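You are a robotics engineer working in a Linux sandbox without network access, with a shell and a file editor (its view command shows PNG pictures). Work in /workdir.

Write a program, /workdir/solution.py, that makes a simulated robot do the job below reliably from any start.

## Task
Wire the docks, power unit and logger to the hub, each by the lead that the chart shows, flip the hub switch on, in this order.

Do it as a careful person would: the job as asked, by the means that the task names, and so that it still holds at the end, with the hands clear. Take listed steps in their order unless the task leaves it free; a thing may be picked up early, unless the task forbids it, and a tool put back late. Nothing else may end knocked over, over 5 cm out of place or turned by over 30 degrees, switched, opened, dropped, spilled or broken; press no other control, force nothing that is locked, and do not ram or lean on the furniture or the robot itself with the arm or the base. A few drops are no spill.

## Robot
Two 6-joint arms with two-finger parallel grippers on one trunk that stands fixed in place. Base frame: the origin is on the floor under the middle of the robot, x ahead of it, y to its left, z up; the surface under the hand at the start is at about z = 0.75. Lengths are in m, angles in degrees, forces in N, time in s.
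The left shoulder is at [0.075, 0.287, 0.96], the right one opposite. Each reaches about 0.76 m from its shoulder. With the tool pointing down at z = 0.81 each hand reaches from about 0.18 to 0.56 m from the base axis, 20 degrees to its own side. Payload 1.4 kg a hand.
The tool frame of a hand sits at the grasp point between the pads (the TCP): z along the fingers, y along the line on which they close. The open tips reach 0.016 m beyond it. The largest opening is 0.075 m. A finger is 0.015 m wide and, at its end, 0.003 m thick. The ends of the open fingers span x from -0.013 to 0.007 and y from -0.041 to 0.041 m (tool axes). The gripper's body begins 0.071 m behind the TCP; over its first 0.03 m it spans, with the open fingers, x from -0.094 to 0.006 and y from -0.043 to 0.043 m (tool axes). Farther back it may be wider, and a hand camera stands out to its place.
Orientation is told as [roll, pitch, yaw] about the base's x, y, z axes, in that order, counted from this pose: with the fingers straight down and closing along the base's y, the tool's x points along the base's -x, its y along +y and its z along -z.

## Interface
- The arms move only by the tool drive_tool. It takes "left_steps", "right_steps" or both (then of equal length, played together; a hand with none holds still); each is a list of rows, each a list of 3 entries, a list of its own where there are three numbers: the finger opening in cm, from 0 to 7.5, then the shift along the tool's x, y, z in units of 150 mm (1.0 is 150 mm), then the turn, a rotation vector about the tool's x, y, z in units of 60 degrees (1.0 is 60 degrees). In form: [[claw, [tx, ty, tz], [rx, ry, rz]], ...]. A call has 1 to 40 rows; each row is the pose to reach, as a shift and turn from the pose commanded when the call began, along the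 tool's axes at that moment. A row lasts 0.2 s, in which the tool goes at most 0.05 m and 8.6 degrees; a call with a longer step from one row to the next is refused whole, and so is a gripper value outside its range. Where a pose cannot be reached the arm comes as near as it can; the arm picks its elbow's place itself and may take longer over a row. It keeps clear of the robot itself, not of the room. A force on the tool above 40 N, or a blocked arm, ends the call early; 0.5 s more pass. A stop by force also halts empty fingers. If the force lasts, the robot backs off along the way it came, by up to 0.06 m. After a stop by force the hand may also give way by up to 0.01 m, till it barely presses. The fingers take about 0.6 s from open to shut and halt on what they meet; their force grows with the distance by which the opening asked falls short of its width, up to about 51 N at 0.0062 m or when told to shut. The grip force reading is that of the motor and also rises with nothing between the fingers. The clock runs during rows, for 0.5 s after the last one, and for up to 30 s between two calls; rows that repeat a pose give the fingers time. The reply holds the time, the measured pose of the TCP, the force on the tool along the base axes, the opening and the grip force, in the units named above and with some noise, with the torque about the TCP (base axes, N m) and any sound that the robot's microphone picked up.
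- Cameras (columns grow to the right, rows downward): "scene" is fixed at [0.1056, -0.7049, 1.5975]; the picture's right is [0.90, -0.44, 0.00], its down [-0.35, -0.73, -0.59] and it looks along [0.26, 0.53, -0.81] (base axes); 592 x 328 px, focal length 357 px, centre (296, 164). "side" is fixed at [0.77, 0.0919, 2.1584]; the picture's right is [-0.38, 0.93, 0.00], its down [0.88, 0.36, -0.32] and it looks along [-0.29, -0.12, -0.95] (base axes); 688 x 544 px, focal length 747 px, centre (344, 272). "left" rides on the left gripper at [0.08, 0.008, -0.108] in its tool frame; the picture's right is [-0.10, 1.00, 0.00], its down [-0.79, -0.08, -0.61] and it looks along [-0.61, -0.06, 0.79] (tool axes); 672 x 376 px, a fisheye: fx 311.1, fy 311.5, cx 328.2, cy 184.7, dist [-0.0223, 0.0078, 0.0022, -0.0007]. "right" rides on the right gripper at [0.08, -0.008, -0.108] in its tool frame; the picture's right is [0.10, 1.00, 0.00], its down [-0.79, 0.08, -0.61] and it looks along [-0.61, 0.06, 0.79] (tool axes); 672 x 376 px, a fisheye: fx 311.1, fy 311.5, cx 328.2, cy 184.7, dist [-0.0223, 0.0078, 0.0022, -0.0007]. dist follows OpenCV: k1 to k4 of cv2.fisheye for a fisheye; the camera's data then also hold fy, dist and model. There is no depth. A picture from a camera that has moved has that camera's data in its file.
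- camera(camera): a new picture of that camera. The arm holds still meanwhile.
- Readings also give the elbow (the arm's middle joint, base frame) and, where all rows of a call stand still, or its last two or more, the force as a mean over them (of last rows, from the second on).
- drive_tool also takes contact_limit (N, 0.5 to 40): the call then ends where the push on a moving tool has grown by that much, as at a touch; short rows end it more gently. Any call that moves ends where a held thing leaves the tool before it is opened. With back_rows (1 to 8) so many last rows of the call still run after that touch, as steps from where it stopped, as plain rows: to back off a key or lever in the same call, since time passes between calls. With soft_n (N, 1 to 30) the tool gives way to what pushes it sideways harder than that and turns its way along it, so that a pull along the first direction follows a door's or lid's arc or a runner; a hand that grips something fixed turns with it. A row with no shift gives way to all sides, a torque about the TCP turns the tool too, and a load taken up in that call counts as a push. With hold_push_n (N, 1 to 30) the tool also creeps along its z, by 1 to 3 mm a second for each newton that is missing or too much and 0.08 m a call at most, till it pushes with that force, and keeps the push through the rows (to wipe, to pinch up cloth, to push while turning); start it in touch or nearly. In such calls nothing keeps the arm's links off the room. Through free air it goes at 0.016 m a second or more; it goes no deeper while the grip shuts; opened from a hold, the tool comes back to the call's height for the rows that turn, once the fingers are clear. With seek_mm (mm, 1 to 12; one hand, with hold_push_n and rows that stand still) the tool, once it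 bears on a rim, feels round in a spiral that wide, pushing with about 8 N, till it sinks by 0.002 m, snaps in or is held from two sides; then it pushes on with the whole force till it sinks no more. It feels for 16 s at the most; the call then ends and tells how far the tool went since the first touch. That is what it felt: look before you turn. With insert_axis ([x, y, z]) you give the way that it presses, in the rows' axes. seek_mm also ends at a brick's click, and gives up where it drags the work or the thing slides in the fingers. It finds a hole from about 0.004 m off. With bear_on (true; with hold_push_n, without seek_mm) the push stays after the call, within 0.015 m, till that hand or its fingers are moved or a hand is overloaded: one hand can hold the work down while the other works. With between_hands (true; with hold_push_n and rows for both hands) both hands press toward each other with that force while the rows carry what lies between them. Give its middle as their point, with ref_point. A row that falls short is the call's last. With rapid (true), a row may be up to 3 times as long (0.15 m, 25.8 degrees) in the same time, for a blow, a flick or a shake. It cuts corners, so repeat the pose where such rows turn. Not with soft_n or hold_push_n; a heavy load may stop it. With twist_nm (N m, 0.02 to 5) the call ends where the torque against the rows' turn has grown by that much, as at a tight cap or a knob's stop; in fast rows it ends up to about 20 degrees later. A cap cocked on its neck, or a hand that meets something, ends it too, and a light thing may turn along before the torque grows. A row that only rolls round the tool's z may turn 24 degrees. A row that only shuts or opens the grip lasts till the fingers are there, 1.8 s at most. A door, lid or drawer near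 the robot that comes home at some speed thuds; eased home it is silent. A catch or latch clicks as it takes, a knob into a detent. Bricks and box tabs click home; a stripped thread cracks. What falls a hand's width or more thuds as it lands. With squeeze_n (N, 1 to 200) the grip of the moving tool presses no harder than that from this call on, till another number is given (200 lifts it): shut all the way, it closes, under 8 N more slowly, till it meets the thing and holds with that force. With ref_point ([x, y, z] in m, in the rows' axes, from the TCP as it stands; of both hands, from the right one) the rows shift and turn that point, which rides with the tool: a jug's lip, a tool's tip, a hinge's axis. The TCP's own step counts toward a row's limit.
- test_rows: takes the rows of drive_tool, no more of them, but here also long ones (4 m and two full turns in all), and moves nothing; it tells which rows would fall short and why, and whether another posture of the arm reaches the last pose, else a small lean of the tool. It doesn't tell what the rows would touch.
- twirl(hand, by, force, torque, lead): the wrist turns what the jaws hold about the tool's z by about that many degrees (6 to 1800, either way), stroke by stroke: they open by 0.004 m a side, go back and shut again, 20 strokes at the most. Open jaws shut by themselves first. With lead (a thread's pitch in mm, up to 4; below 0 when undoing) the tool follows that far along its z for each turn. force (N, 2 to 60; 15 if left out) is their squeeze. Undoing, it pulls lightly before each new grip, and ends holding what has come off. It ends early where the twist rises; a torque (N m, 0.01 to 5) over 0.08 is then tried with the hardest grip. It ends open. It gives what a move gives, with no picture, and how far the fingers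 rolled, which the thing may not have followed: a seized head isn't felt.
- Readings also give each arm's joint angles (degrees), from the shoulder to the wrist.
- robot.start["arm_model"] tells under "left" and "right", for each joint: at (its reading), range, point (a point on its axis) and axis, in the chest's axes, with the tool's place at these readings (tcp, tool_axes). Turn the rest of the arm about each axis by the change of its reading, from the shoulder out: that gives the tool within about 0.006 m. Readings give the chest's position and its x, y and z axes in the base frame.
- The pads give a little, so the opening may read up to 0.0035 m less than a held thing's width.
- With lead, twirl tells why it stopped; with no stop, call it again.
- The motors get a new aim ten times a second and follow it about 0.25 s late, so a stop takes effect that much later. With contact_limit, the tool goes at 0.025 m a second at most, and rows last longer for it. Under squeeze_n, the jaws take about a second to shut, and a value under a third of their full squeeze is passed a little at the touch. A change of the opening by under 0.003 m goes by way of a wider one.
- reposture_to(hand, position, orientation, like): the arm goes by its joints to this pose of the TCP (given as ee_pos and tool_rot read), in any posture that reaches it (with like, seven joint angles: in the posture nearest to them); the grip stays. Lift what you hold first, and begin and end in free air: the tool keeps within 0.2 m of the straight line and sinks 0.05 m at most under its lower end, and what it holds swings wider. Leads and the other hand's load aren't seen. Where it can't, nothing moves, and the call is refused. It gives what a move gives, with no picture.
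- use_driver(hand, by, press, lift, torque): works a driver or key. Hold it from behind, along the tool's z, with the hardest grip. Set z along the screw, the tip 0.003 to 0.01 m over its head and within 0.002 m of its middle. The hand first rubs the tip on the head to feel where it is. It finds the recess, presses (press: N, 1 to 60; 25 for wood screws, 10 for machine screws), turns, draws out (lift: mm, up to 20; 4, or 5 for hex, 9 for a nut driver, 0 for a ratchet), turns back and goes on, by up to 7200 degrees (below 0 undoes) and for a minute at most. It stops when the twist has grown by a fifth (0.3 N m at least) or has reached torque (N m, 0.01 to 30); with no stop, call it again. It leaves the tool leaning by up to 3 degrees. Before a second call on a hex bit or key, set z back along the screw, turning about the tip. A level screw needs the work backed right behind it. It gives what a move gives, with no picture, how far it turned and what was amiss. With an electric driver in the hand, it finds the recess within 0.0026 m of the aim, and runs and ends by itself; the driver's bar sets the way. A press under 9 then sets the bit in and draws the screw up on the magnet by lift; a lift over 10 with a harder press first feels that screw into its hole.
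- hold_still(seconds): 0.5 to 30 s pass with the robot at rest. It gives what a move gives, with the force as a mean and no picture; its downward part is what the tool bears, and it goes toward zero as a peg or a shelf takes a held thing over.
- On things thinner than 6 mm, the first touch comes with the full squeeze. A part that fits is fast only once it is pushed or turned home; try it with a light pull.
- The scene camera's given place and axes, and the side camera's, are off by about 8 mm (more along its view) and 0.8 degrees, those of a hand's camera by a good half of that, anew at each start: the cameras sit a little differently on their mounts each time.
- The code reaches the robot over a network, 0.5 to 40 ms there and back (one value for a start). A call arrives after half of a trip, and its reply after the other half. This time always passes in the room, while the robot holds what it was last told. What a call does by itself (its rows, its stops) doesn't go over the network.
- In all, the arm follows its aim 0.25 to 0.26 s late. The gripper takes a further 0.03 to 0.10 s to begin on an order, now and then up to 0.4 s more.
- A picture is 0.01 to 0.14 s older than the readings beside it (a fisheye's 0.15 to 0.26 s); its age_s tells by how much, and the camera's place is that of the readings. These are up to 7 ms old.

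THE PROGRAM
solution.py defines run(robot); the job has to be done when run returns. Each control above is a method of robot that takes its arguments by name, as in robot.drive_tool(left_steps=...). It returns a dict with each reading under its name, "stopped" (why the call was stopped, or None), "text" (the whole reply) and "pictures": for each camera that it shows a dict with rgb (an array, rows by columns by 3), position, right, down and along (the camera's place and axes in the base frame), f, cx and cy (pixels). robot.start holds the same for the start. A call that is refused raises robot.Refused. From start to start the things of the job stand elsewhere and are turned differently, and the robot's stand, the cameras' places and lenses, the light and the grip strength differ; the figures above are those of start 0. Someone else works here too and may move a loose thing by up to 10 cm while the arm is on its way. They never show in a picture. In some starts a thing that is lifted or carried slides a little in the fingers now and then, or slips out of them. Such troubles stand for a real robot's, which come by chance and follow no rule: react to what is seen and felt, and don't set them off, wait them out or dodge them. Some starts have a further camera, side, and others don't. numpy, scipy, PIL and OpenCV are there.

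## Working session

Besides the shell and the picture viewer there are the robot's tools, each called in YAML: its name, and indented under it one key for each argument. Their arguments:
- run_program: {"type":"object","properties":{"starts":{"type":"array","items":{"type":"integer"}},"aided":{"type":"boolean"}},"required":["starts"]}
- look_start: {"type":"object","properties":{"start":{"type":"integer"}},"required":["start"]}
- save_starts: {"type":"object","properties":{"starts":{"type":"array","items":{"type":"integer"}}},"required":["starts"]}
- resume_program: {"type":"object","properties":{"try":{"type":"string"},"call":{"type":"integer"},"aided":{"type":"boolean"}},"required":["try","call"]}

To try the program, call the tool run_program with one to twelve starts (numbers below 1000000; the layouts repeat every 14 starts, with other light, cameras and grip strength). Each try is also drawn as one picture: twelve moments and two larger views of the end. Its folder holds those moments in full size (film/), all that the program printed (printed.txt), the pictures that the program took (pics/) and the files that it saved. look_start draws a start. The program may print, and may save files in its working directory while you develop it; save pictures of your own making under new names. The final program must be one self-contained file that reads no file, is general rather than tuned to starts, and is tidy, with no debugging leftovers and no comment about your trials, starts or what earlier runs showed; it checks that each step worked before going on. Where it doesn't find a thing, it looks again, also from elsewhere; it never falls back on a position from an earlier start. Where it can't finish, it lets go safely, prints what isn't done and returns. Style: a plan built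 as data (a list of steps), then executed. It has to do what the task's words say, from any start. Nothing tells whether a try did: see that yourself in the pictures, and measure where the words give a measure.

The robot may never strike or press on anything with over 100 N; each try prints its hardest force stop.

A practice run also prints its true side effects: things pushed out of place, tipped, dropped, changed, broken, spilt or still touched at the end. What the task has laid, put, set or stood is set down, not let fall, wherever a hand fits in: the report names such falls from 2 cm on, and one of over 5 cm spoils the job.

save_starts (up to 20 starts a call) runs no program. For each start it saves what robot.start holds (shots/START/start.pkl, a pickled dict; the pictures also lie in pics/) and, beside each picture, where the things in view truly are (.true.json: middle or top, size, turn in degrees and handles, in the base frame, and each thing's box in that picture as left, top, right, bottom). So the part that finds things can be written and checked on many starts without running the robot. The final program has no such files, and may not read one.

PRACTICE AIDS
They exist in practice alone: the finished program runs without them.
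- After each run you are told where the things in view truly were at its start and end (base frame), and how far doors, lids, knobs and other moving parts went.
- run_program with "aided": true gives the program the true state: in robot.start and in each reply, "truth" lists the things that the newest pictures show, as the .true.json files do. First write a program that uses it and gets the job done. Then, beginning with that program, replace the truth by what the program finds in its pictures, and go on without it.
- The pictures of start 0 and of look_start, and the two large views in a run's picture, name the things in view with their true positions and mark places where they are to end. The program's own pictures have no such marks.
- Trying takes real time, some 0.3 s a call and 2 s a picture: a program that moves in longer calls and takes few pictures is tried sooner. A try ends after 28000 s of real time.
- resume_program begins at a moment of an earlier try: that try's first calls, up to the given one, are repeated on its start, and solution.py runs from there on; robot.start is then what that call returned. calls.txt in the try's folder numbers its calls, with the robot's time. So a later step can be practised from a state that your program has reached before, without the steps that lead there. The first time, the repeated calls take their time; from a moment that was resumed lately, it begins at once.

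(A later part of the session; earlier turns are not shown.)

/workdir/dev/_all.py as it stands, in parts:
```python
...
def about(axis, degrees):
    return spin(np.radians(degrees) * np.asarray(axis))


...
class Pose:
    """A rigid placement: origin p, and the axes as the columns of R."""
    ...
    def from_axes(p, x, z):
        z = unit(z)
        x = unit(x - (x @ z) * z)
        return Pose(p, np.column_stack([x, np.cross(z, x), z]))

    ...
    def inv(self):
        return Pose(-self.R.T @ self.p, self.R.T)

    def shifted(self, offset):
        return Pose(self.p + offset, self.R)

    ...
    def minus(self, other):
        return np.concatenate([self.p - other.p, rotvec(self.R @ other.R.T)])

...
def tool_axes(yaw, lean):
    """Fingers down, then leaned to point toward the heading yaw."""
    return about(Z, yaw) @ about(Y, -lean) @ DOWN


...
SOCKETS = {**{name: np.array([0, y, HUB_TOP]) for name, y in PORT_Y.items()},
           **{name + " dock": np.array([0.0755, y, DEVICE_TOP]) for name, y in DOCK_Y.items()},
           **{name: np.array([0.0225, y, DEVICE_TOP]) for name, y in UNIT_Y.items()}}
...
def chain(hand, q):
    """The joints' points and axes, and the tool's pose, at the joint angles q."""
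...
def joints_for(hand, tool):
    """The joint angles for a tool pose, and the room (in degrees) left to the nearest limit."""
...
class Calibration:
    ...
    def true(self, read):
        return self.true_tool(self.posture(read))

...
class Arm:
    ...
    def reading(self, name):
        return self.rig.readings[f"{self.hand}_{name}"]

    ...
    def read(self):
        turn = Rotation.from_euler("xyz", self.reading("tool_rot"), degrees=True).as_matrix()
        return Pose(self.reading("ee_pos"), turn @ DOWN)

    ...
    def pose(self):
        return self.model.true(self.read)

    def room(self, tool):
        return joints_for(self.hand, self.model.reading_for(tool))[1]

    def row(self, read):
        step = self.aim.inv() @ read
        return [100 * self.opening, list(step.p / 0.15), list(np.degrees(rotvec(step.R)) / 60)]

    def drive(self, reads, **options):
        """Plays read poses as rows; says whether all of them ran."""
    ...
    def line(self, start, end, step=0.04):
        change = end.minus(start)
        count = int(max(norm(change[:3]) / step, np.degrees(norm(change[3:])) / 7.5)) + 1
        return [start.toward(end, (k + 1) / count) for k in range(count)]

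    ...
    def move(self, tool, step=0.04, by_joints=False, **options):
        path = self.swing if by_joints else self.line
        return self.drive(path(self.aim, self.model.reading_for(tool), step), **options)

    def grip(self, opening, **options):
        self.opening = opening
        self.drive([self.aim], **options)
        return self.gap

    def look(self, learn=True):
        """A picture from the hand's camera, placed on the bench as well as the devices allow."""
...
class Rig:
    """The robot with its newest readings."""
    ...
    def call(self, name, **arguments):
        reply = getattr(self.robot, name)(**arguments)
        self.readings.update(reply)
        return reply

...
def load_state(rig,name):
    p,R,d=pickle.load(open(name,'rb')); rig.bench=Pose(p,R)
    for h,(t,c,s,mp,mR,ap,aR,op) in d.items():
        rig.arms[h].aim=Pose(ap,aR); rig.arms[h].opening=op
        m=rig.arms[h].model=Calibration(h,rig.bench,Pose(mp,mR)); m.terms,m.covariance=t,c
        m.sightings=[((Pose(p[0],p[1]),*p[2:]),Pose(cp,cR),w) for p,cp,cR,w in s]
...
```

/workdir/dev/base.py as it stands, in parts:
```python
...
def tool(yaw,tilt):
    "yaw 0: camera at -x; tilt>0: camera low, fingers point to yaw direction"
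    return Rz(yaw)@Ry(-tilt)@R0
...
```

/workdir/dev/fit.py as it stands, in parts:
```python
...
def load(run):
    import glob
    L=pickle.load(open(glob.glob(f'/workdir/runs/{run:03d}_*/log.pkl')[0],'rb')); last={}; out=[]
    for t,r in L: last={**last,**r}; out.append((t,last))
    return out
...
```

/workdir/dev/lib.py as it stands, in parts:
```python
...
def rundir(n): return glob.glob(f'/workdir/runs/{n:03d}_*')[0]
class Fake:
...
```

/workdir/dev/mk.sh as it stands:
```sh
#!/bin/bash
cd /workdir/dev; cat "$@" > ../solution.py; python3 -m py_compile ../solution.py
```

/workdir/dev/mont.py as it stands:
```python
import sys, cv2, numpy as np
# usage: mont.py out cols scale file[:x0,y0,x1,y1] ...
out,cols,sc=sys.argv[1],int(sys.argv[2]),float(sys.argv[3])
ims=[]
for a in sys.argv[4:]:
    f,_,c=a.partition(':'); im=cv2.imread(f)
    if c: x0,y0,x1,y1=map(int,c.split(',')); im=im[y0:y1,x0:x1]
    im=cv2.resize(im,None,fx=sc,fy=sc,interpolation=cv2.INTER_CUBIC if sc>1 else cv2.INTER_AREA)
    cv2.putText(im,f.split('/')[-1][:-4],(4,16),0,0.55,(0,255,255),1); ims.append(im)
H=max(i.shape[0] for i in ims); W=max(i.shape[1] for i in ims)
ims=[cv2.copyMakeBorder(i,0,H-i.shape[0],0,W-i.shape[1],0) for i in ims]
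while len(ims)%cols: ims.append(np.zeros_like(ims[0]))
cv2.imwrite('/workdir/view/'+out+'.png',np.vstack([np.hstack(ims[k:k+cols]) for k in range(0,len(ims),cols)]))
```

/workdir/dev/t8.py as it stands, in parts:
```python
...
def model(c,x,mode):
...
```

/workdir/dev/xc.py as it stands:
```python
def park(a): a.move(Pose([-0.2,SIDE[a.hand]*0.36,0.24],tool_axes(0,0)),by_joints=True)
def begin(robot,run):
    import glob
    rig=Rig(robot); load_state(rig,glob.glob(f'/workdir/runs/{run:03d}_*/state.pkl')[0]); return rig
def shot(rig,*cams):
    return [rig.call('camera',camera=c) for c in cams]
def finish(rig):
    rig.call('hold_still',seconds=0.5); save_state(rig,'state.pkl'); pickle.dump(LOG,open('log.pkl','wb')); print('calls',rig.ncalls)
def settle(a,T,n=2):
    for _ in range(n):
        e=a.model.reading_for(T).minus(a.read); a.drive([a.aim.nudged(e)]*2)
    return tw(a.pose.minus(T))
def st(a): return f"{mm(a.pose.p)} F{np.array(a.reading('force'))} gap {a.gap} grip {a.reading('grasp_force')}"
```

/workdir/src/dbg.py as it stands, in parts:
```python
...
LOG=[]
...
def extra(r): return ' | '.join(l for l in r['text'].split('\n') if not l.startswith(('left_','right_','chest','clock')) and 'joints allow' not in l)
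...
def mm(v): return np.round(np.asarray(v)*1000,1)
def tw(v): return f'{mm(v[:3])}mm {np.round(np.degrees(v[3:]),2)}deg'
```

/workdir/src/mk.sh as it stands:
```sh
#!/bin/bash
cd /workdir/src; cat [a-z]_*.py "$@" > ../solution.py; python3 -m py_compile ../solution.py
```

View /workdir/runs/007_start0/film.png

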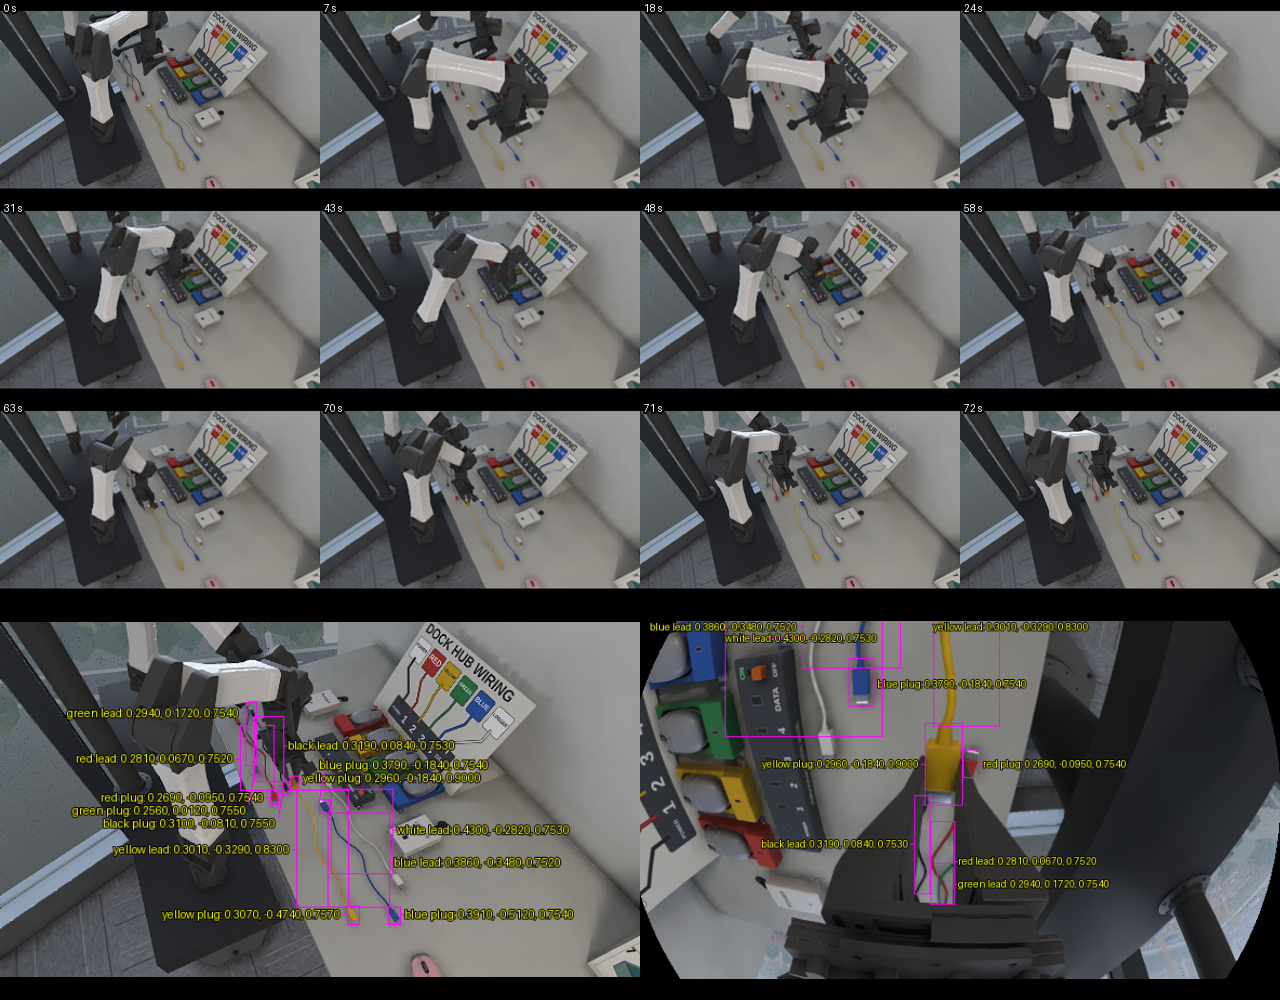

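```bash
cd /workdir; cat >> dev/xc.py <<'EOF'
B0=np.array([0.488,-0.091,0.75])
def tplug(c,yaw,sh=0.010):
    u=about(Z,yaw)@Y; return Pose.from_axes(np.array(c)-B0+sh*u,np.cross(u,Z),u)
EOF
cat > dev/x2.py <<'EOF'
def run(robot):
    rig=begin(robot,6); a=rig.arms['right']; b=rig.arms['left']
    P=tplug([0.269,-0.095,0.7545],171); u=P.R[:,2]
    T=Pose(P.p-0.019*u+0.0115*Z,tool_axes(81,-38)); print(a.room(T)); G=T.inv()@P
    a.opening=0.032
    a.move(T.shifted(0.05*Z),by_joints=True); print(settle(a,T.shifted(0.05*Z))); p=a.look(); print(p.quality)
    a.move(T.shifted(0.012*Z),step=0.015); print(settle(a,T.shifted(0.012*Z)),st(a)); a.look()
    a.drive(a.line(a.aim,a.aim.shifted(-0.016*Z),0.002),contact_limit=4); print(st(a),mm(T.p),extra(LOG[-1][2])); a.look()
    print(a.grip(0.0),st(a)); G=a.pose.inv()@P; a.look()
    a.move(T.shifted(0.06*Z),step=0.02); print(st(a)); a.look()
    S=Pose.from_axes(SOCKETS['1'],X*np.sign(P.R[0,0]),-Z); I=S@G.inv(); print(a.room(I),I.R)
    a.move(I.shifted(0.07*Z),by_joints=True); print(st(a)); a.look()
    a.move(I.shifted(0.018*Z),step=0.015); print(settle(a,I.shifted(0.018*Z)),st(a)); p=a.look(); print(p.quality,tw(p.pose.minus(p.guess)))
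    B=Pose([-0.06,0.16,0.09],tool_axes(-45,45)); print(b.room(B)); b.move(B,by_joints=True); b.look(); shot(rig,'scene','side')
    pickle.dump((G.p,G.R,I.p,I.R),open('g.pkl','wb'))
    finish(rig)
EOF
src/mk.sh dbg.py ../dev/xc.py ../dev/x2.py
```

```text
(no output)
```

resume_program:
  try: "006_start0"
  call: 47
  aided: true

```text
start 0: the program ran to its end; ended at 77 s after 25 calls; force stops 0; side effects: ww red lead a is still touched; picture: runs/008_start0/film.png
truly, at the start (base frame, m): red lead middle [0.281, 0.067, 0.752]; red plug middle [0.269, -0.095, 0.754], turned 171.0 degrees; red plug middle [0.273, 0.229, 0.754], turned 2.0 degrees; yellow lead middle [0.307, -0.35, 0.752]; yellow plug middle [0.306, -0.185, 0.754], turned 1.0 degrees; yellow plug middle [0.31, -0.514, 0.754], turned -179.0 degrees; green lead middle [0.294, 0.172, 0.754]; green plug middle [0.256, 0.012, 0.755], turned 166.0 degrees; green plug middle [0.333, 0.331, 0.754], turned -14.0 degrees; blue lead middle [0.386, -0.348, 0.752]; blue plug middle [0.379, -0.184, 0.754], turned 2.0 degrees; blue plug middle [0.391, -0.512, 0.754], turned -178.0 degrees; black lead middle [0.319, 0.084, 0.753]; black plug middle [0.31, -0.081, 0.755], turned 177.0 degrees; black plug middle [0.329, 0.249, 0.755], turned -3.0 degrees; white lead middle [0.43, -0.282, 0.753]
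truly, at the end (base frame, m): red lead middle [0.434, 0.076, 0.802]; red plug middle [0.488, -0.045, 0.802], turned 180.0 degrees; red plug middle [0.332, 0.185, 0.755], turned 48.0 degrees; yellow lead middle [0.307, -0.35, 0.752]; yellow plug middle [0.306, -0.185, 0.754], turned 1.0 degrees; yellow plug middle [0.31, -0.514, 0.754], turned -179.0 degrees; green lead middle [0.335, 0.149, 0.758]; green plug middle [0.263, 0.007, 0.755], turned 139.0 degrees; green plug middle [0.339, 0.308, 0.755], turned 13.0 degrees; blue lead middle [0.386, -0.348, 0.752]; blue plug middle [0.379, -0.184, 0.754], turned 2.0 degrees; blue plug middle [0.391, -0.512, 0.754], turned -178.0 degrees; black lead middle [0.329, 0.082, 0.753]; black plug middle [0.31, -0.081, 0.755], turned 177.0 degrees; black plug middle [0.371, 0.241, 0.755], turned -19.0 degrees; white lead middle [0.43, -0.282, 0.753]
8.815463951851697
[-0.6 -0.6 -0.1]mm [-0.4   0.23 -0.15]deg
(36, 0.7659574468085106)
[ 0.2 -0.2  0.4]mm [-0.21 -0.21 -0.19]deg [-217.4    4.7   28.4] F[-1.8 -3.3  1.8] gap 0.032 grip 0.2
[-218.     5.1   27.4] F[1.1 0.1 1.3] gap 0.032 grip 0.0 [-217.6    4.9   16. ] stopped in row 4 (right hand): the force on the tool changed by as much as was asked; the commanded pose now lies on the row's line, as far along as the tool got
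0.0145 [-218.4    4.3   27.6] F[ 0.4  1.4 -0.8] gap 0.0145 grip 50.9
[-216.8    3.4   72.2] F[ 0.6  0.4 -0.4] gap 0.0145 grip 50.6
20.347335841545345 [[-0.0025 -1.      0.    ]
 [-0.6209  0.0015  0.7839]
 [-0.7839  0.0019 -0.6209]]
[ -0.8  26.6 110. ] F[ 3.5  0.4 -0.4] gap 0.0145 grip 51.2
[-0.8 -0.4 -1.2]mm [-0.22  0.02  0.29]deg [-1.5 27.5 61.8] F[-0.1 -0.3 -0.4] gap 0.0145 grip 50.9
(54, 0.9152542372881356) [ 0.4  0.5 -0.1]mm [ 0.14 -0.14 -0.2 ]deg
46.46137936136395
calls 25
```

```bash
cd /workdir/runs/008_start0/pics; python3 ../../../dev/mont.py a 2 1 $(ls *_right.png | tail -6) $(ls *_left.png | tail -1) $(ls *scene.png | tail -1)
```

```text
(no output)
```

View /workdir/view/a.png

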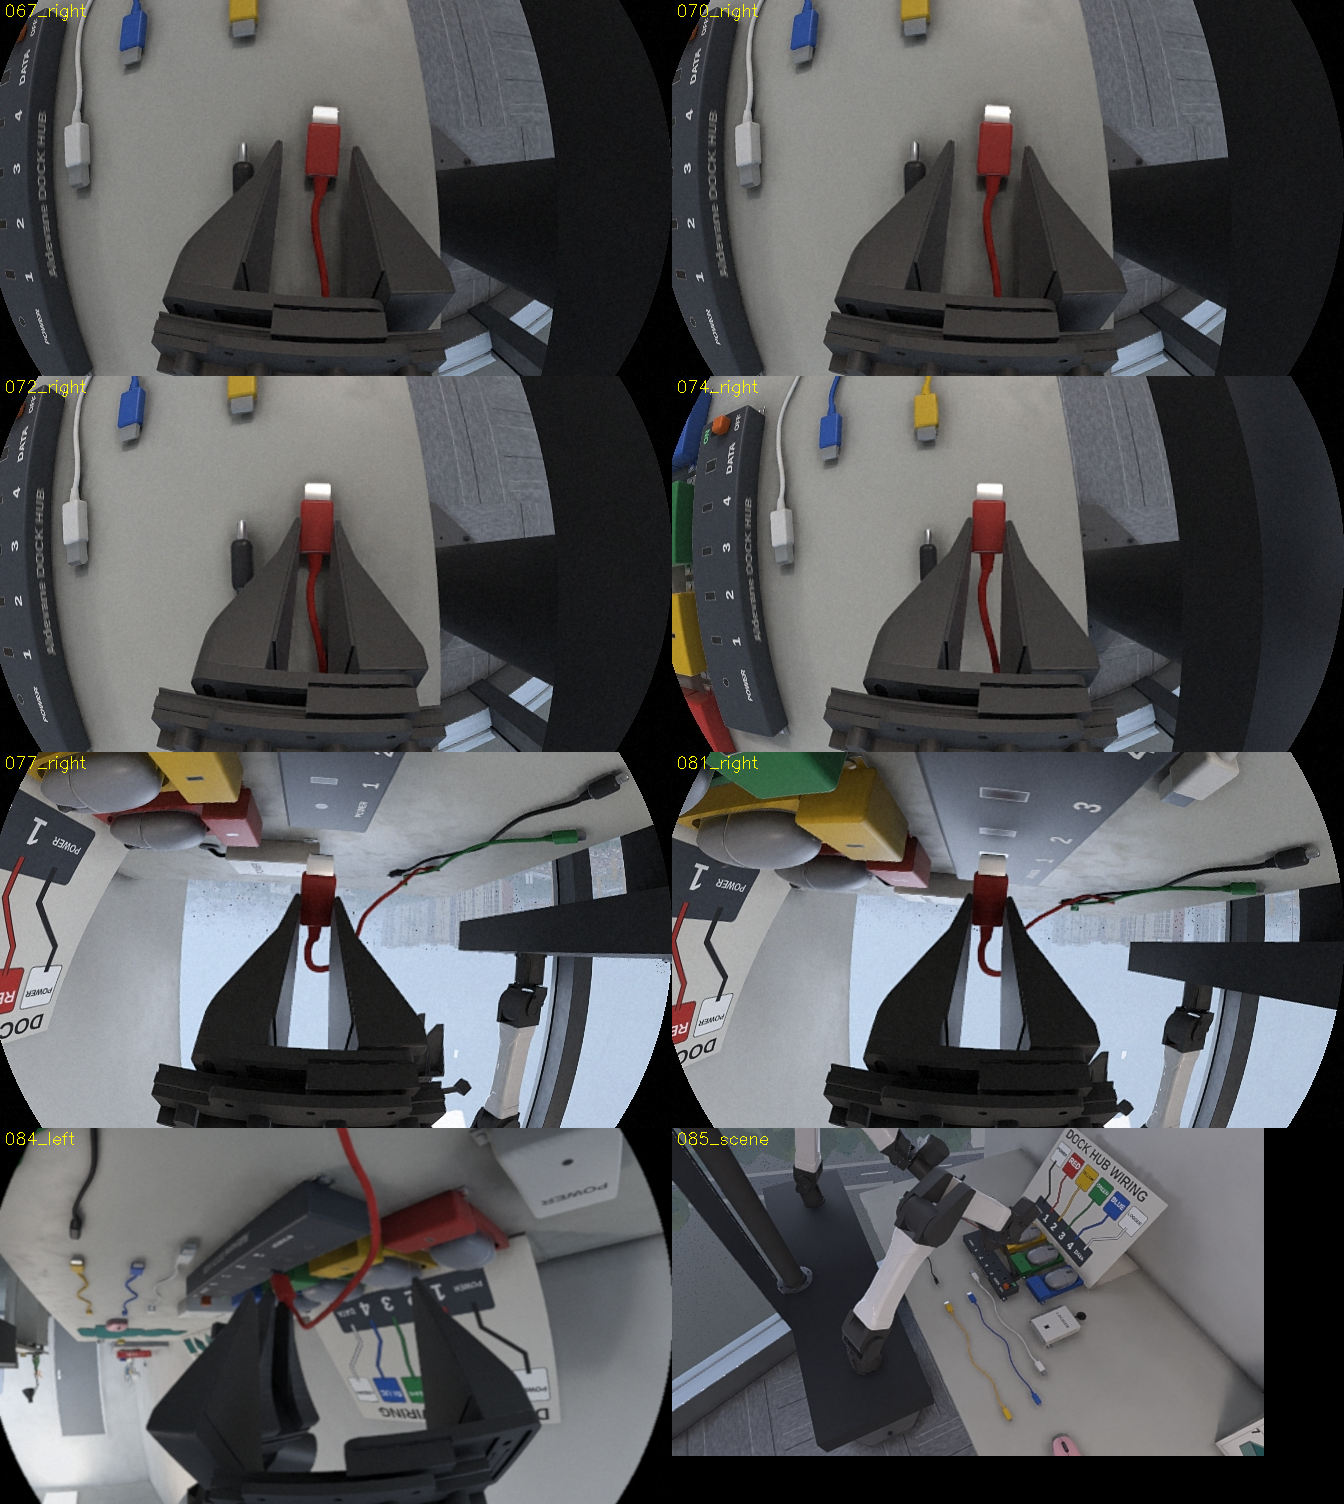

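```bash
cd /workdir; python3 - <<'EOF'
import pickle
L=pickle.load(open('runs/008_start0/log.pkl','rb'))
for n,a,r in L:
    print(n,[ (t['centre'],t['yaw'],t['tilt'],t['foot_top_z']) for t in r.get('truth',[]) if t['name']=='red plug'][:1],[t['size'] for t in r.get('truth',[]) if t['name']=='red lead'])
EOF
cat >> dev/xc.py <<'EOF'
def tr(rig,name):
    r=rig.call('camera',camera='side')
    return [(list(mm(np.array(t['centre'])-B0)),t['yaw'],t['tilt']) for t in r['truth'] if t['name']==name]
EOF
cat > dev/x2.py <<'EOF'
def run(robot):
    rig=begin(robot,8); a=rig.arms['right']; b=rig.arms['left']
    park(b); print(st(a),tr(rig,'red plug'))
    T=a.pose.shifted([0,0.004,0]); print(settle(a,T),tr(rig,'red plug')); a.look()
    ax=list(a.pose.R.T@-Z)
    r=rig.call('drive_tool',right_steps=[a.row(a.aim)]*5,hold_push_n=12,seek_mm=4,insert_axis=ax); print(r['text']); a.aim=a.read; print(st(a),tr(rig,'red plug')); a.look()
    finish(rig)
EOF
src/mk.sh dbg.py ../dev/xc.py ../dev/x2.py
```

```text
Traceback (most recent call last):
  File "<stdin>", line 4, in <module>
KeyError: 'size'
```

resume_program:
  try: "008_start0"
  call: 72
  aided: true

```text
start 0: the program ran to its end; ended at 84 s after 10 calls; force stops 0; side effects: none; picture: runs/009_start0/film.png
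truly, at the start (base frame, m): red lead middle [0.281, 0.067, 0.752]; red plug middle [0.269, -0.095, 0.754], turned 171.0 degrees; red plug middle [0.273, 0.229, 0.754], turned 2.0 degrees; yellow lead middle [0.307, -0.35, 0.752]; yellow plug middle [0.306, -0.185, 0.754], turned 1.0 degrees; yellow plug middle [0.31, -0.514, 0.754], turned -179.0 degrees; green lead middle [0.294, 0.172, 0.754]; green plug middle [0.256, 0.012, 0.755], turned 166.0 degrees; green plug middle [0.333, 0.331, 0.754], turned -14.0 degrees; blue lead middle [0.386, -0.348, 0.752]; blue plug middle [0.379, -0.184, 0.754], turned 2.0 degrees; blue plug middle [0.391, -0.512, 0.754], turned -178.0 degrees; black lead middle [0.319, 0.084, 0.753]; black plug middle [0.31, -0.081, 0.755], turned 177.0 degrees; black plug middle [0.329, 0.249, 0.755], turned -3.0 degrees; white lead middle [0.43, -0.282, 0.753]
truly, at the end (base frame, m): red lead middle [0.456, 0.09, 0.768]; red plug middle [0.53, -0.043, 0.761], turned -170.0 degrees; red plug middle [0.328, 0.181, 0.755], turned 65.0 degrees; yellow lead middle [0.307, -0.35, 0.752]; yellow plug middle [0.306, -0.185, 0.754], turned 1.0 degrees; yellow plug middle [0.31, -0.514, 0.754], turned -179.0 degrees; green lead middle [0.335, 0.149, 0.758]; green plug middle [0.263, 0.007, 0.755], turned 139.0 degrees; green plug middle [0.339, 0.308, 0.755], turned 13.0 degrees; blue lead middle [0.386, -0.348, 0.752]; blue plug middle [0.379, -0.184, 0.754], turned 2.0 degrees; blue plug middle [0.391, -0.512, 0.754], turned -178.0 degrees; black lead middle [0.329, 0.082, 0.753]; black plug middle [0.31, -0.081, 0.755], turned 177.0 degrees; black plug middle [0.371, 0.241, 0.755], turned -20.0 degrees; white lead middle [0.43, -0.282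, 0.753]
[-1.1 27.6 61.8] F[ 0.   0.1 -0.8] gap 0.0145 grip 51.0 [([np.float64(0.0), np.float64(46.0), np.float64(52.0)], 180.0, 31), ([np.float64(-156.0), np.float64(276.0), np.float64(5.0)], 48.0, 86)]
[0.3 1.  1.2]mm [ 0.22 -0.12  0.03]deg [([np.float64(1.0), np.float64(50.0), np.float64(54.0)], 179.0, 30), ([np.float64(-156.0), np.float64(277.0), np.float64(5.0)], 48.0, 86)]
clock: 83.1
left_ee_pos: [0.2868, 0.2677, 0.9861]
left_tool_rot: [0.1, -4.0, 0.7]
left_force: [-0.2, -0.7, 0.4]
left_mean force: [-0.32, 0.21, -0.41]
left_moment: [0.04, -0.01, -0.01]
left_finger_gap: 0.075
left_grasp_force: 0.0
left_joint angles: [7.1, -3.5, 0.0, 106.0, 73.5, 90.6, 7.8]
left_elbow: [0.064, 0.3001, 1.2241]
right_ee_pos: [0.492, -0.0561, 0.8013]
right_tool_rot: [0.6, -53.0, 90.4]
right_force: [-0.5, 0.0, -0.4]
right_mean force: [0.11, -0.14, 1.76]
right_moment: [0.02, -0.05, -0.02]
right_finger_gap: 0.0
right_grasp_force: 38.8
right_joint angles: [17.6, 47.6, 0.0, 87.7, 24.1, 40.0, -63.4]
right_elbow: [0.2649, -0.235, 1.1381]
right joints allow a turn about the tool's z of: [190.0, -50.0]
chest position: [0.0002, 0.0001, 0.9599]
chest axes: [[1.0, 0.0, 0.0], [0.0, 1.0, 0.0], [0.0, 0.0, 1.0]]
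stopped in row 5 (right hand): the held thing left the tool; the commanded pose is now the measured one
[-0.  33.9 48.7] F[-0.5  0.  -0.4] gap 0.0 grip 38.8 [([np.float64(39.0), np.float64(47.0), np.float64(15.0)], -173.0, 67), ([np.float64(-160.0), np.float64(272.0), np.float64(5.0)], 65.0, 86)]
calls 10
```

```bash
cd /workdir; sed -i "s/return \[(list(mm(np.array(t\['centre'\])-B0)),/return [(mm(np.array(t['centre'])-B0).tolist(),/" dev/xc.py
cat > dev/x2.py <<'EOF'
def run(robot):
    rig=begin(robot,6); a=rig.arms['right']; b=rig.arms['left']
    a.opening=0.016
    for lean in(-42,-35,-20,0,20,40):
        T=Pose([-0.085,0.0,0.035],tool_axes(90,lean))
        if lean==-42: a.move(T.shifted(0.06*Z),by_joints=True)
        a.move(T); settle(a,T,1); p=a.look(); out=[]
        for k in range(4):
            a.drive(a.line(a.aim,a.aim.shifted(-(0.016 if k==0 else 0.004)*Z),0.003)+[]); out.append((float(mm(a.model.true(a.aim).p[2])),float(mm(a.pose.p[2])),a.reading('force')[2]))
        p=a.look(learn=False); print(lean,round(a.room(T)),out,p.quality,mm(p.tool.p-a.pose.p))
        a.move(T)
    T=Pose([0,0,0.08],tool_axes(0,40)); a.move(T.shifted(.03*Z),by_joints=True); a.move(T)
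    for ax in(X,Y,Z):
        out=[]
        for k in (1,1,1,1,-1,-1,-1,-1):
            a.drive([a.aim.shifted(0.001*k*ax)]); out.append(mm(a.pose.p-T.p).tolist())
        print(out)
    base=a.aim
    for d in (X,Y,Z,-X,-Y,-Z):
        a.drive([base.shifted(0.02*d)]*2+[base]*2); e=a.read.minus(base)
        rows=[]
        q=joints_for(a.hand,base)[0]
        a.drive([base.shifted(0.02*d)]*2+[base]+[chain(a.hand,q+amp*np.array([1,1,1,2,2,2]))[2] for amp in(.8,-.7,.6,-.5,.4,-.3,.2,-.1)]+[base]); print(d,tw(e),tw(a.read.minus(base)))
    finish(rig)
EOF
src/mk.sh dbg.py ../dev/xc.py ../dev/x2.py
```

```text
(no output)
```

resume_program:
  try: "006_start0"
  call: 47
  aided: true

```text
start 0: the program crashed; ended at 58 s after 3 calls; force stops 0; side effects: none; picture: runs/010_start0/film.png
truly, at the start (base frame, m): red lead middle [0.281, 0.067, 0.752]; red plug middle [0.269, -0.095, 0.754], turned 171.0 degrees; red plug middle [0.273, 0.229, 0.754], turned 2.0 degrees; yellow lead middle [0.307, -0.35, 0.752]; yellow plug middle [0.306, -0.185, 0.754], turned 1.0 degrees; yellow plug middle [0.31, -0.514, 0.754], turned -179.0 degrees; green lead middle [0.294, 0.172, 0.754]; green plug middle [0.256, 0.012, 0.755], turned 166.0 degrees; green plug middle [0.333, 0.331, 0.754], turned -14.0 degrees; blue lead middle [0.386, -0.348, 0.752]; blue plug middle [0.379, -0.184, 0.754], turned 2.0 degrees; blue plug middle [0.391, -0.512, 0.754], turned -178.0 degrees; black lead middle [0.319, 0.084, 0.753]; black plug middle [0.31, -0.081, 0.755], turned 177.0 degrees; black plug middle [0.329, 0.249, 0.755], turned -3.0 degrees; white lead middle [0.43, -0.282, 0.753]
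truly, at the end (base frame, m): red lead middle [0.281, 0.067, 0.752]; red plug middle [0.269, -0.095, 0.754], turned 171.0 degrees; red plug middle [0.273, 0.229, 0.754], turned 2.0 degrees; yellow lead middle [0.307, -0.35, 0.752]; yellow plug middle [0.306, -0.185, 0.754], turned 1.0 degrees; yellow plug middle [0.31, -0.514, 0.754], turned -179.0 degrees; green lead middle [0.294, 0.172, 0.754]; green plug middle [0.256, 0.012, 0.755], turned 166.0 degrees; green plug middle [0.333, 0.331, 0.754], turned -14.0 degrees; blue lead middle [0.386, -0.348, 0.752]; blue plug middle [0.379, -0.184, 0.754], turned 2.0 degrees; blue plug middle [0.391, -0.512, 0.754], turned -178.0 degrees; black lead middle [0.319, 0.084, 0.753]; black plug middle [0.31, -0.081, 0.755], turned 177.0 degrees; black plug middle [0.329, 0.249, 0.755], turned -3.0 degrees; white lead middle [0.43, -0.282, 0.753]
Traceback (most recent call last):
  File "solution.py", line 616, in run
    a.move(T); settle(a,T,1); p=a.look(); out=[]
               ~~~~~~^^^^^^^
  File "solution.py", line 601, in settle
    e=a.model.reading_for(T).minus(a.read); a.drive([a.aim.nudged(e)]*2)
                                            ~~~~~~~^^^^^^^^^^^^^^^^^^^^^
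  File "solution.py", line 479, in drive
    reply = self.rig.call("drive_tool", **{self.hand + "_steps": [self.row(r) for r in part]}, **options)
  File "solution.py", line 577, in _logged
    r=_call(self,name,**a); self.ncalls=getattr(self,'ncalls',0)+1
  File "solution.py", line 551, in call
    reply = getattr(self.robot, name)(**arguments)
Refused: row 1 steps farther than a row can; nothing moved
```

```bash
cd /workdir; cat > dev/u4.py <<'EOF'
from lib import *
R=Fake(0); rig=Rig(R); load_state(rig,rundir(6)+'/state.pkl'); a=rig.arms['right']
for P in([-0.085,0,0.02],[-0.15,-0.02,0.02],[-0.15,-0.33,0.02],[-0.25,-.3,.02]):
  print(P)
  for lean in(-42,-35,-20,0,20,40): print(lean,[round(a.room(Pose(P,tool_axes(y,lean)))) for y in range(-120,150,15)])
EOF
cd dev; python3 u4.py
```

```text
[-0.085, 0, 0.02]
-42 [-27, -7, 14, 27, 29, 11, -18, -23, -38, -47, -50, -48, -40, -25, -19, 8, 28, 30]
-35 [-25, -6, 13, 32, 35, 19, 1, -18, -24, -33, -36, -34, -26, -18, -3, 16, 33, 32]
-20 [-25, -7, 10, 27, 42, 31, 21, 12, 3, -5, -12, -6, 2, 11, 20, 30, 40, 27]
0 [-29, -12, 4, 19, 34, 43, 41, 39, 38, 37, 37, 37, 38, 39, 40, 42, 34, 19]
20 [-34, -20, -5, 10, 26, 42, 53, 57, 61, 66, 67, 64, 59, 55, 51, 42, 26, 10]
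40 [-41, -30, -17, -3, 15, 31, 34, 40, 48, 45, 44, 45, 47, 38, 32, 29, 15, -2]
[-0.15, -0.02, 0.02]
-42 [-27, -6, 16, 27, 29, 27, 13, 1, -10, -26, -27, -27, -17, -5, 6, 20, 34, 30]
-35 [-26, -6, 14, 33, 35, 33, 21, 10, 2, -5, -8, -7, -2, 6, 15, 27, 40, 37]
-20 [-27, -8, 10, 27, 42, 43, 35, 29, 23, 20, 18, 19, 21, 26, 32, 39, 47, 32]
0 [-31, -14, 2, 17, 33, 47, 51, 50, 49, 48, 48, 48, 48, 49, 50, 52, 38, 23]
20 [-37, -23, -8, 7, 22, 38, 53, 52, 50, 49, 49, 49, 50, 51, 52, 44, 28, 12]
40 [-44, -33, -21, -7, 9, 28, 33, 38, 33, 29, 27, 28, 31, 36, 32, 29, 16, -1]
[-0.15, -0.33, 0.02]
-42 [29, 33, 23, 13, 4, -2, -5, -6, -2, 4, 12, 22, 35, 32, 30, 14, -8, -31]
-35 [35, 38, 30, 21, 13, 8, 5, 5, 8, 13, 20, 29, 41, 38, 31, 12, -9, -30]
-20 [40, 50, 43, 36, 31, 28, 26, 26, 27, 31, 36, 42, 50, 39, 23, 6, -12, -32]
0 [29, 44, 55, 55, 54, 53, 53, 53, 53, 54, 55, 55, 43, 28, 13, -3, -20, -37]
20 [18, 34, 46, 43, 41, 40, 39, 39, 40, 41, 43, 46, 32, 16, 1, -14, -29, -42]
40 [3, 21, 32, 33, 26, 21, 19, 19, 21, 26, 32, 29, 20, 2, -14, -27, -38, -49]
[-0.25, -0.3, 0.02]
-42 [34, 38, 35, 29, 23, 20, 19, 19, 21, 25, 30, 38, 40, 35, 25, 13, 0, -16]
-35 [35, 42, 42, 35, 30, 27, 26, 26, 28, 31, 37, 43, 41, 32, 22, 11, 0, -20]
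-20 [28, 35, 41, 46, 45, 43, 42, 42, 43, 46, 45, 39, 33, 26, 19, 11, -5, -28]
0 [24, 27, 29, 31, 33, 34, 34, 34, 34, 32, 31, 28, 26, 23, 14, -2, -19, -37]
20 [19, 23, 21, 18, 17, 15, 15, 15, 16, 17, 19, 21, 24, 12, -3, -18, -32, -45]
40 [-1, 15, 18, 10, 3, -2, -5, -4, -1, 5, 12, 20, 8, -8, -21, -32, -42, -52]
```

```bash
cd /workdir; sed -i 's/T=Pose(\[-0.085,0.0,0.035\],tool_axes(90,lean))/T=Pose([-0.085,0.0,0.035],tool_axes(-60,lean))/' dev/x2.py; src/mk.sh dbg.py ../dev/xc.py ../dev/x2.py
```

```text
(no output)
```

resume_program:
  try: "006_start0"
  call: 47

```text
start 0: the program ran to its end; ended at 148 s after 94 calls; force stops 0; side effects: none; picture: runs/011_start0/film.png
truly, at the start (base frame, m): red lead middle [0.281, 0.067, 0.752]; red plug middle [0.269, -0.095, 0.754], turned 171.0 degrees; red plug middle [0.273, 0.229, 0.754], turned 2.0 degrees; yellow lead middle [0.307, -0.35, 0.752]; yellow plug middle [0.306, -0.185, 0.754], turned 1.0 degrees; yellow plug middle [0.31, -0.514, 0.754], turned -179.0 degrees; green lead middle [0.294, 0.172, 0.754]; green plug middle [0.256, 0.012, 0.755], turned 166.0 degrees; green plug middle [0.333, 0.331, 0.754], turned -14.0 degrees; blue lead middle [0.386, -0.348, 0.752]; blue plug middle [0.379, -0.184, 0.754], turned 2.0 degrees; blue plug middle [0.391, -0.512, 0.754], turned -178.0 degrees; black lead middle [0.319, 0.084, 0.753]; black plug middle [0.31, -0.081, 0.755], turned 177.0 degrees; black plug middle [0.329, 0.249, 0.755], turned -3.0 degrees; white lead middle [0.43, -0.282, 0.753]
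truly, at the end (base frame, m): red lead middle [0.281, 0.067, 0.752]; red plug middle [0.269, -0.095, 0.754], turned 171.0 degrees; red plug middle [0.273, 0.229, 0.754], turned 2.0 degrees; yellow lead middle [0.307, -0.35, 0.752]; yellow plug middle [0.306, -0.185, 0.754], turned 1.0 degrees; yellow plug middle [0.31, -0.514, 0.754], turned -179.0 degrees; green lead middle [0.294, 0.172, 0.754]; green plug middle [0.256, 0.012, 0.755], turned 166.0 degrees; green plug middle [0.333, 0.331, 0.754], turned -14.0 degrees; blue lead middle [0.386, -0.348, 0.752]; blue plug middle [0.379, -0.184, 0.754], turned 2.0 degrees; blue plug middle [0.391, -0.512, 0.754], turned -178.0 degrees; black lead middle [0.319, 0.084, 0.753]; black plug middle [0.31, -0.081, 0.755], turned 177.0 degrees; black plug middle [0.329, 0.249, 0.755], turned -3.0 degrees; white lead middle [0.43, -0.284, 0.753]
-42 29 [(9.0, 51.3, 16.8), (5.0, 51.5, 17.5), (1.0, 52.1, 19.3), (-3.0, 52.4, 21.4)] (63, 0.9264705882352942) [0.8 0.7 0.3]
-35 34 [(15.0, 37.8, 9.1), (11.0, 37.6, 11.4), (7.0, 37.6, 13.3), (2.9, 37.5, 14.5)] (52, 0.9122807017543859) [0.1 0.6 0.2]
-20 40 [(19.4, 21.5, 0.0), (15.4, 19.0, 1.1), (11.4, 18.2, 2.3), (7.4, 18.1, 3.8)] (39, 0.8125) [-0.4  0.4 -0.4]
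0 34 [(21.1, 24.8, 0.2), (17.1, 20.4, 1.0), (13.0, 16.4, 1.9), (9.0, 16.4, 3.5)] (27, 0.7297297297297297) [-0.2  0.3 -0.5]
20 26 [(16.3, 21.2, 1.6), (12.3, 20.6, 2.5), (8.2, 17.7, 6.6), (4.2, 17.5, 7.9)] (23, 0.6571428571428571) [ 0.4 -0.  -0.7]
40 15 [(17.2, 20.7, 0.5), (13.2, 18.0, 0.8), (9.1, 17.7, 3.4), (5.1, 17.5, 4.9)] (15, 0.625) [ 0.4 -0.2 -0.7]
[[1.3, -0.4, 3.0], [1.8, -0.9, 1.5], [2.5, -0.2, 2.0], [2.5, -0.2, 2.0], [2.5, -0.2, 2.0], [2.6, -0.2, 2.2], [2.2, -0.9, 1.5], [0.2, -1.0, -0.3]]
[[0.1, -0.1, -0.5], [0.2, -0.1, -0.5], [-0.2, 0.8, 0.1], [-0.3, 2.4, 0.6], [-0.1, 2.1, 0.6], [0.7, 0.5, 0.8], [0.3, 1.3, 0.7], [0.7, 0.4, 0.7]]
[[0.4, 0.5, 0.7], [0.3, -0.0, 0.7], [-0.0, -0.1, 1.6], [-1.0, -0.2, 1.2], [-0.8, -0.5, 1.1], [-0.8, -0.5, 1.2], [-1.2, -0.4, 0.7], [-1.0, 1.0, 0.7]]
[1. 0. 0.] [ 0.1 -2.2 -2.7]mm [-0.28  0.47 -0.15]deg [ 1.5 -0.8  1.4]mm [ 0.05 -0.02  0.1 ]deg
[0. 1. 0.] [-0.9 -1.3 -3.3]mm [-0.44  0.56  0.03]deg [0.9 0.3 0.2]mm [ 0.13 -0.02  0.16]deg
[0. 0. 1.] [ 0.6 -0.8  2.5]mm [ 0.29 -0.32 -0.02]deg [ 1.8 -0.7  1.3]mm [ 0.21 -0.22  0.02]deg
[-1. -0. -0.] [0.3 1.3 4.3]mm [ 0.37 -0.62  0.05]deg [ 0.2 -1.2  0.2]mm [-0.11  0.17 -0.03]deg
[-0. -1. -0.] [ 1.2 -1.6  1.5]mm [ 0.21 -0.12  0.12]deg [-0.5  0.1 -0.7]mm [ 0.05  0.08 -0.1 ]deg
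[-0. -0. -1.] [-1.7  0.2 -3.9]mm [-0.12  0.37  0.07]deg [ 0.1 -0.3 -1.5]mm [-0.03 -0.03  0.03]deg
calls 94
```

```bash
cd /workdir; cat runs/011_start0/printed.txt
```

```text
-42 29 [(9.0, 51.3, 16.8), (5.0, 51.5, 17.5), (1.0, 52.1, 19.3), (-3.0, 52.4, 21.4)] (63, 0.9264705882352942) [0.8 0.7 0.3]
-35 34 [(15.0, 37.8, 9.1), (11.0, 37.6, 11.4), (7.0, 37.6, 13.3), (2.9, 37.5, 14.5)] (52, 0.9122807017543859) [0.1 0.6 0.2]
-20 40 [(19.4, 21.5, 0.0), (15.4, 19.0, 1.1), (11.4, 18.2, 2.3), (7.4, 18.1, 3.8)] (39, 0.8125) [-0.4  0.4 -0.4]
0 34 [(21.1, 24.8, 0.2), (17.1, 20.4, 1.0), (13.0, 16.4, 1.9), (9.0, 16.4, 3.5)] (27, 0.7297297297297297) [-0.2  0.3 -0.5]
20 26 [(16.3, 21.2, 1.6), (12.3, 20.6, 2.5), (8.2, 17.7, 6.6), (4.2, 17.5, 7.9)] (23, 0.6571428571428571) [ 0.4 -0.  -0.7]
40 15 [(17.2, 20.7, 0.5), (13.2, 18.0, 0.8), (9.1, 17.7, 3.4), (5.1, 17.5, 4.9)] (15, 0.625) [ 0.4 -0.2 -0.7]
[[1.3, -0.4, 3.0], [1.8, -0.9, 1.5], [2.5, -0.2, 2.0], [2.5, -0.2, 2.0], [2.5, -0.2, 2.0], [2.6, -0.2, 2.2], [2.2, -0.9, 1.5], [0.2, -1.0, -0.3]]
[[0.1, -0.1, -0.5], [0.2, -0.1, -0.5], [-0.2, 0.8, 0.1], [-0.3, 2.4, 0.6], [-0.1, 2.1, 0.6], [0.7, 0.5, 0.8], [0.3, 1.3, 0.7], [0.7, 0.4, 0.7]]
[[0.4, 0.5, 0.7], [0.3, -0.0, 0.7], [-0.0, -0.1, 1.6], [-1.0, -0.2, 1.2], [-0.8, -0.5, 1.1], [-0.8, -0.5, 1.2], [-1.2, -0.4, 0.7], [-1.0, 1.0, 0.7]]
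[1. 0. 0.] [ 0.1 -2.2 -2.7]mm [-0.28  0.47 -0.15]deg [ 1.5 -0.8  1.4]mm [ 0.05 -0.02  0.1 ]deg
[0. 1. 0.] [-0.9 -1.3 -3.3]mm [-0.44  0.56  0.03]deg [0.9 0.3 0.2]mm [ 0.13 -0.02  0.16]deg
[0. 0. 1.] [ 0.6 -0.8  2.5]mm [ 0.29 -0.32 -0.02]deg [ 1.8 -0.7  1.3]mm [ 0.21 -0.22  0.02]deg
[-1. -0. -0.] [0.3 1.3 4.3]mm [ 0.37 -0.62  0.05]deg [ 0.2 -1.2  0.2]mm [-0.11  0.17 -0.03]deg
[-0. -1. -0.] [ 1.2 -1.6  1.5]mm [ 0.21 -0.12  0.12]deg [-0.5  0.1 -0.7]mm [ 0.05  0.08 -0.1 ]deg
[-0. -0. -1.] [-1.7  0.2 -3.9]mm [-0.12  0.37  0.07]deg [ 0.1 -0.3 -1.5]mm [-0.03 -0.03  0.03]deg
calls 94
```

```bash
cd /workdir; cat > dev/x2.py <<'EOF'
def run(robot):
    rig=begin(robot,6); a=rig.arms['right']; b=rig.arms['left']
    P=tplug([0.269,-0.095,0.7545],171); u=P.R[:,2]
    T=Pose(P.p-0.020*u+0.013*Z,tool_axes(81,-38)); print(a.room(T)); G=T.inv()@P
    a.opening=0.032
    a.move(T.shifted(0.05*Z),by_joints=True); print(settle(a,T.shifted(0.05*Z))); p=a.look(); print(p.quality)
    a.move(T.shifted(0.012*Z),step=0.015); print(settle(a,T.shifted(0.012*Z)),st(a))
    for k in range(5):
        a.drive(a.line(a.aim,a.aim.shifted(-(0.012 if k==0 else 0.003)*Z),0.004)); print(st(a))
    print(a.grip(0.0),st(a)); G=a.pose.inv()@P; a.look()
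    a.move(T.shifted(0.06*Z),step=0.02); print(st(a),tr(rig,'red plug')); a.look()
    S=Pose.from_axes(SOCKETS['1'],X*np.sign(P.R[0,0]),-Z); I=S@G.inv()
    a.move(I.shifted(0.07*Z),by_joints=True); print(st(a))
    a.move(I.shifted(0.018*Z),step=0.015); print(settle(a,I.shifted(0.018*Z)),st(a),tr(rig,'red plug')); p=a.look(); print(p.quality,tw(p.pose.minus(p.guess)))
    print(rig.ncalls)
    ax=list(a.pose.R.T@-Z)
    r=rig.call('drive_tool',right_steps=[a.row(a.aim)]*5,hold_push_n=12,seek_mm=4,insert_axis=ax); print(r['clock'],extra(r)); a.aim=a.read; print(st(a),tr(rig,'red plug')); a.look()
    finish(rig)
EOF
src/mk.sh dbg.py ../dev/xc.py ../dev/x2.py
```

```text
(no output)
```

resume_program:
  try: "006_start0"
  call: 47
  aided: true

```text
start 0: the program ran to its end; ended at 96 s after 27 calls; force stops 0; side effects: ww red lead a is still touched; picture: runs/012_start0/film.png
truly, at the start (base frame, m): red lead middle [0.281, 0.067, 0.752]; red plug middle [0.269, -0.095, 0.754], turned 171.0 degrees; red plug middle [0.273, 0.229, 0.754], turned 2.0 degrees; yellow lead middle [0.307, -0.35, 0.752]; yellow plug middle [0.306, -0.185, 0.754], turned 1.0 degrees; yellow plug middle [0.31, -0.514, 0.754], turned -179.0 degrees; green lead middle [0.294, 0.172, 0.754]; green plug middle [0.256, 0.012, 0.755], turned 166.0 degrees; green plug middle [0.333, 0.331, 0.754], turned -14.0 degrees; blue lead middle [0.386, -0.348, 0.752]; blue plug middle [0.379, -0.184, 0.754], turned 2.0 degrees; blue plug middle [0.391, -0.512, 0.754], turned -178.0 degrees; black lead middle [0.319, 0.084, 0.753]; black plug middle [0.31, -0.081, 0.755], turned 177.0 degrees; black plug middle [0.329, 0.249, 0.755], turned -3.0 degrees; white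 lead middle [0.43, -0.282, 0.753]
truly, at the end (base frame, m): red lead middle [0.422, 0.05, 0.833]; red plug middle [0.493, -0.035, 0.8], turned -176.0 degrees; red plug middle [0.336, 0.159, 0.762], turned 49.0 degrees; yellow lead middle [0.307, -0.35, 0.752]; yellow plug middle [0.306, -0.185, 0.754], turned 1.0 degrees; yellow plug middle [0.31, -0.514, 0.754], turned -179.0 degrees; green lead middle [0.312, 0.159, 0.754]; green plug middle [0.263, 0.006, 0.755], turned 149.0 degrees; green plug middle [0.329, 0.322, 0.754], turned -3.0 degrees; blue lead middle [0.386, -0.348, 0.752]; blue plug middle [0.379, -0.184, 0.754], turned 2.0 degrees; blue plug middle [0.391, -0.512, 0.754], turned -178.0 degrees; black lead middle [0.322, 0.083, 0.753]; black plug middle [0.31, -0.081, 0.755], turned 177.0 degrees; black plug middle [0.338, 0.247, 0.755], turned -3.0 degrees; white lead middle [0.43, -0.282, 0.753]
8.410036373680285
[-0.1 -1.   0.1]mm [-0.21  0.13  0.02]deg
(38, 0.7916666666666666)
[-0.4  0.3 -0.6]mm [0.05 0.03 0.17]deg [-217.8    6.2   28.9] F[-0.3 -1.5 -0.4] gap 0.032 grip 0.1
[-217.4    6.3   26.4] F[-0.8  0.2  4.7] gap 0.032 grip 0.1
[-217.2    6.3   26.4] F[-1.1 -1.7  4.4] gap 0.032 grip 0.1
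[-217.     6.    26.2] F[-1.8 -2.6  7.3] gap 0.032 grip 0.1
[-217.2    6.4   26.2] F[-0.7 -1.1  7.4] gap 0.032 grip 0.1
[-216.5    6.4   26.2] F[-1.7 -2.6  9.8] gap 0.032 grip 0.1
0.0147 [-218.3    7.3   25.5] F[-0.5  0.5  7.1] gap 0.0147 grip 51.0
[-216.7    6.9   74.7] F[ 0.   0.5 -1. ] gap 0.0147 grip 50.9 [([-217.0, -4.0, 52.0], 173.0, 90), ([-214.0, 318.0, 4.0], 6.0, 90)]
[ -2.7  30.6 114.3] F[-1.6  0.4 -0.6] gap 0.0147 grip 50.8
[ 0.1  0.2 -0.1]mm [0.02 0.2  0.13]deg [-1.  30.2 65.9] F[-2.5  0.4 -0.6] gap 0.0147 grip 51.2 [([0.0, 52.0, 54.0], -177.0, 3), ([-152.0, 250.0, 12.0], 49.0, 62)]
(54, 0.9) [-0.4  0.4 -1.9]mm [-0.01  0.1  -0.12]deg
23
94.5 the right tool went since the first touch: [-0.0003, 0.0005, -0.0024]
[ 1.3 33.6 54.8] F[ 0.8 -0.5  9.5] gap 0.0147 grip 50.9 [([5.0, 56.0, 50.0], -176.0, 14), ([-152.0, 250.0, 12.0], 49.0, 62)]
calls 27
```

```bash
cd /workdir/runs/012_start0/pics; python3 ../../../dev/mont.py a 2 1 $(ls *_right.png | tail -4) ; cat ../calls.txt | tail -12
```

```text
63 68.9 s camera
64 69.0 s camera
65 72.7 s drive_tool
66 74.1 s drive_tool
67 75.0 s drive_tool
68 75.9 s drive_tool
69 75.9 s camera
70 75.9 s camera
71 94.5 s drive_tool
72 94.5 s camera
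73 94.5 s camera
74 95.6 s hold_still
```

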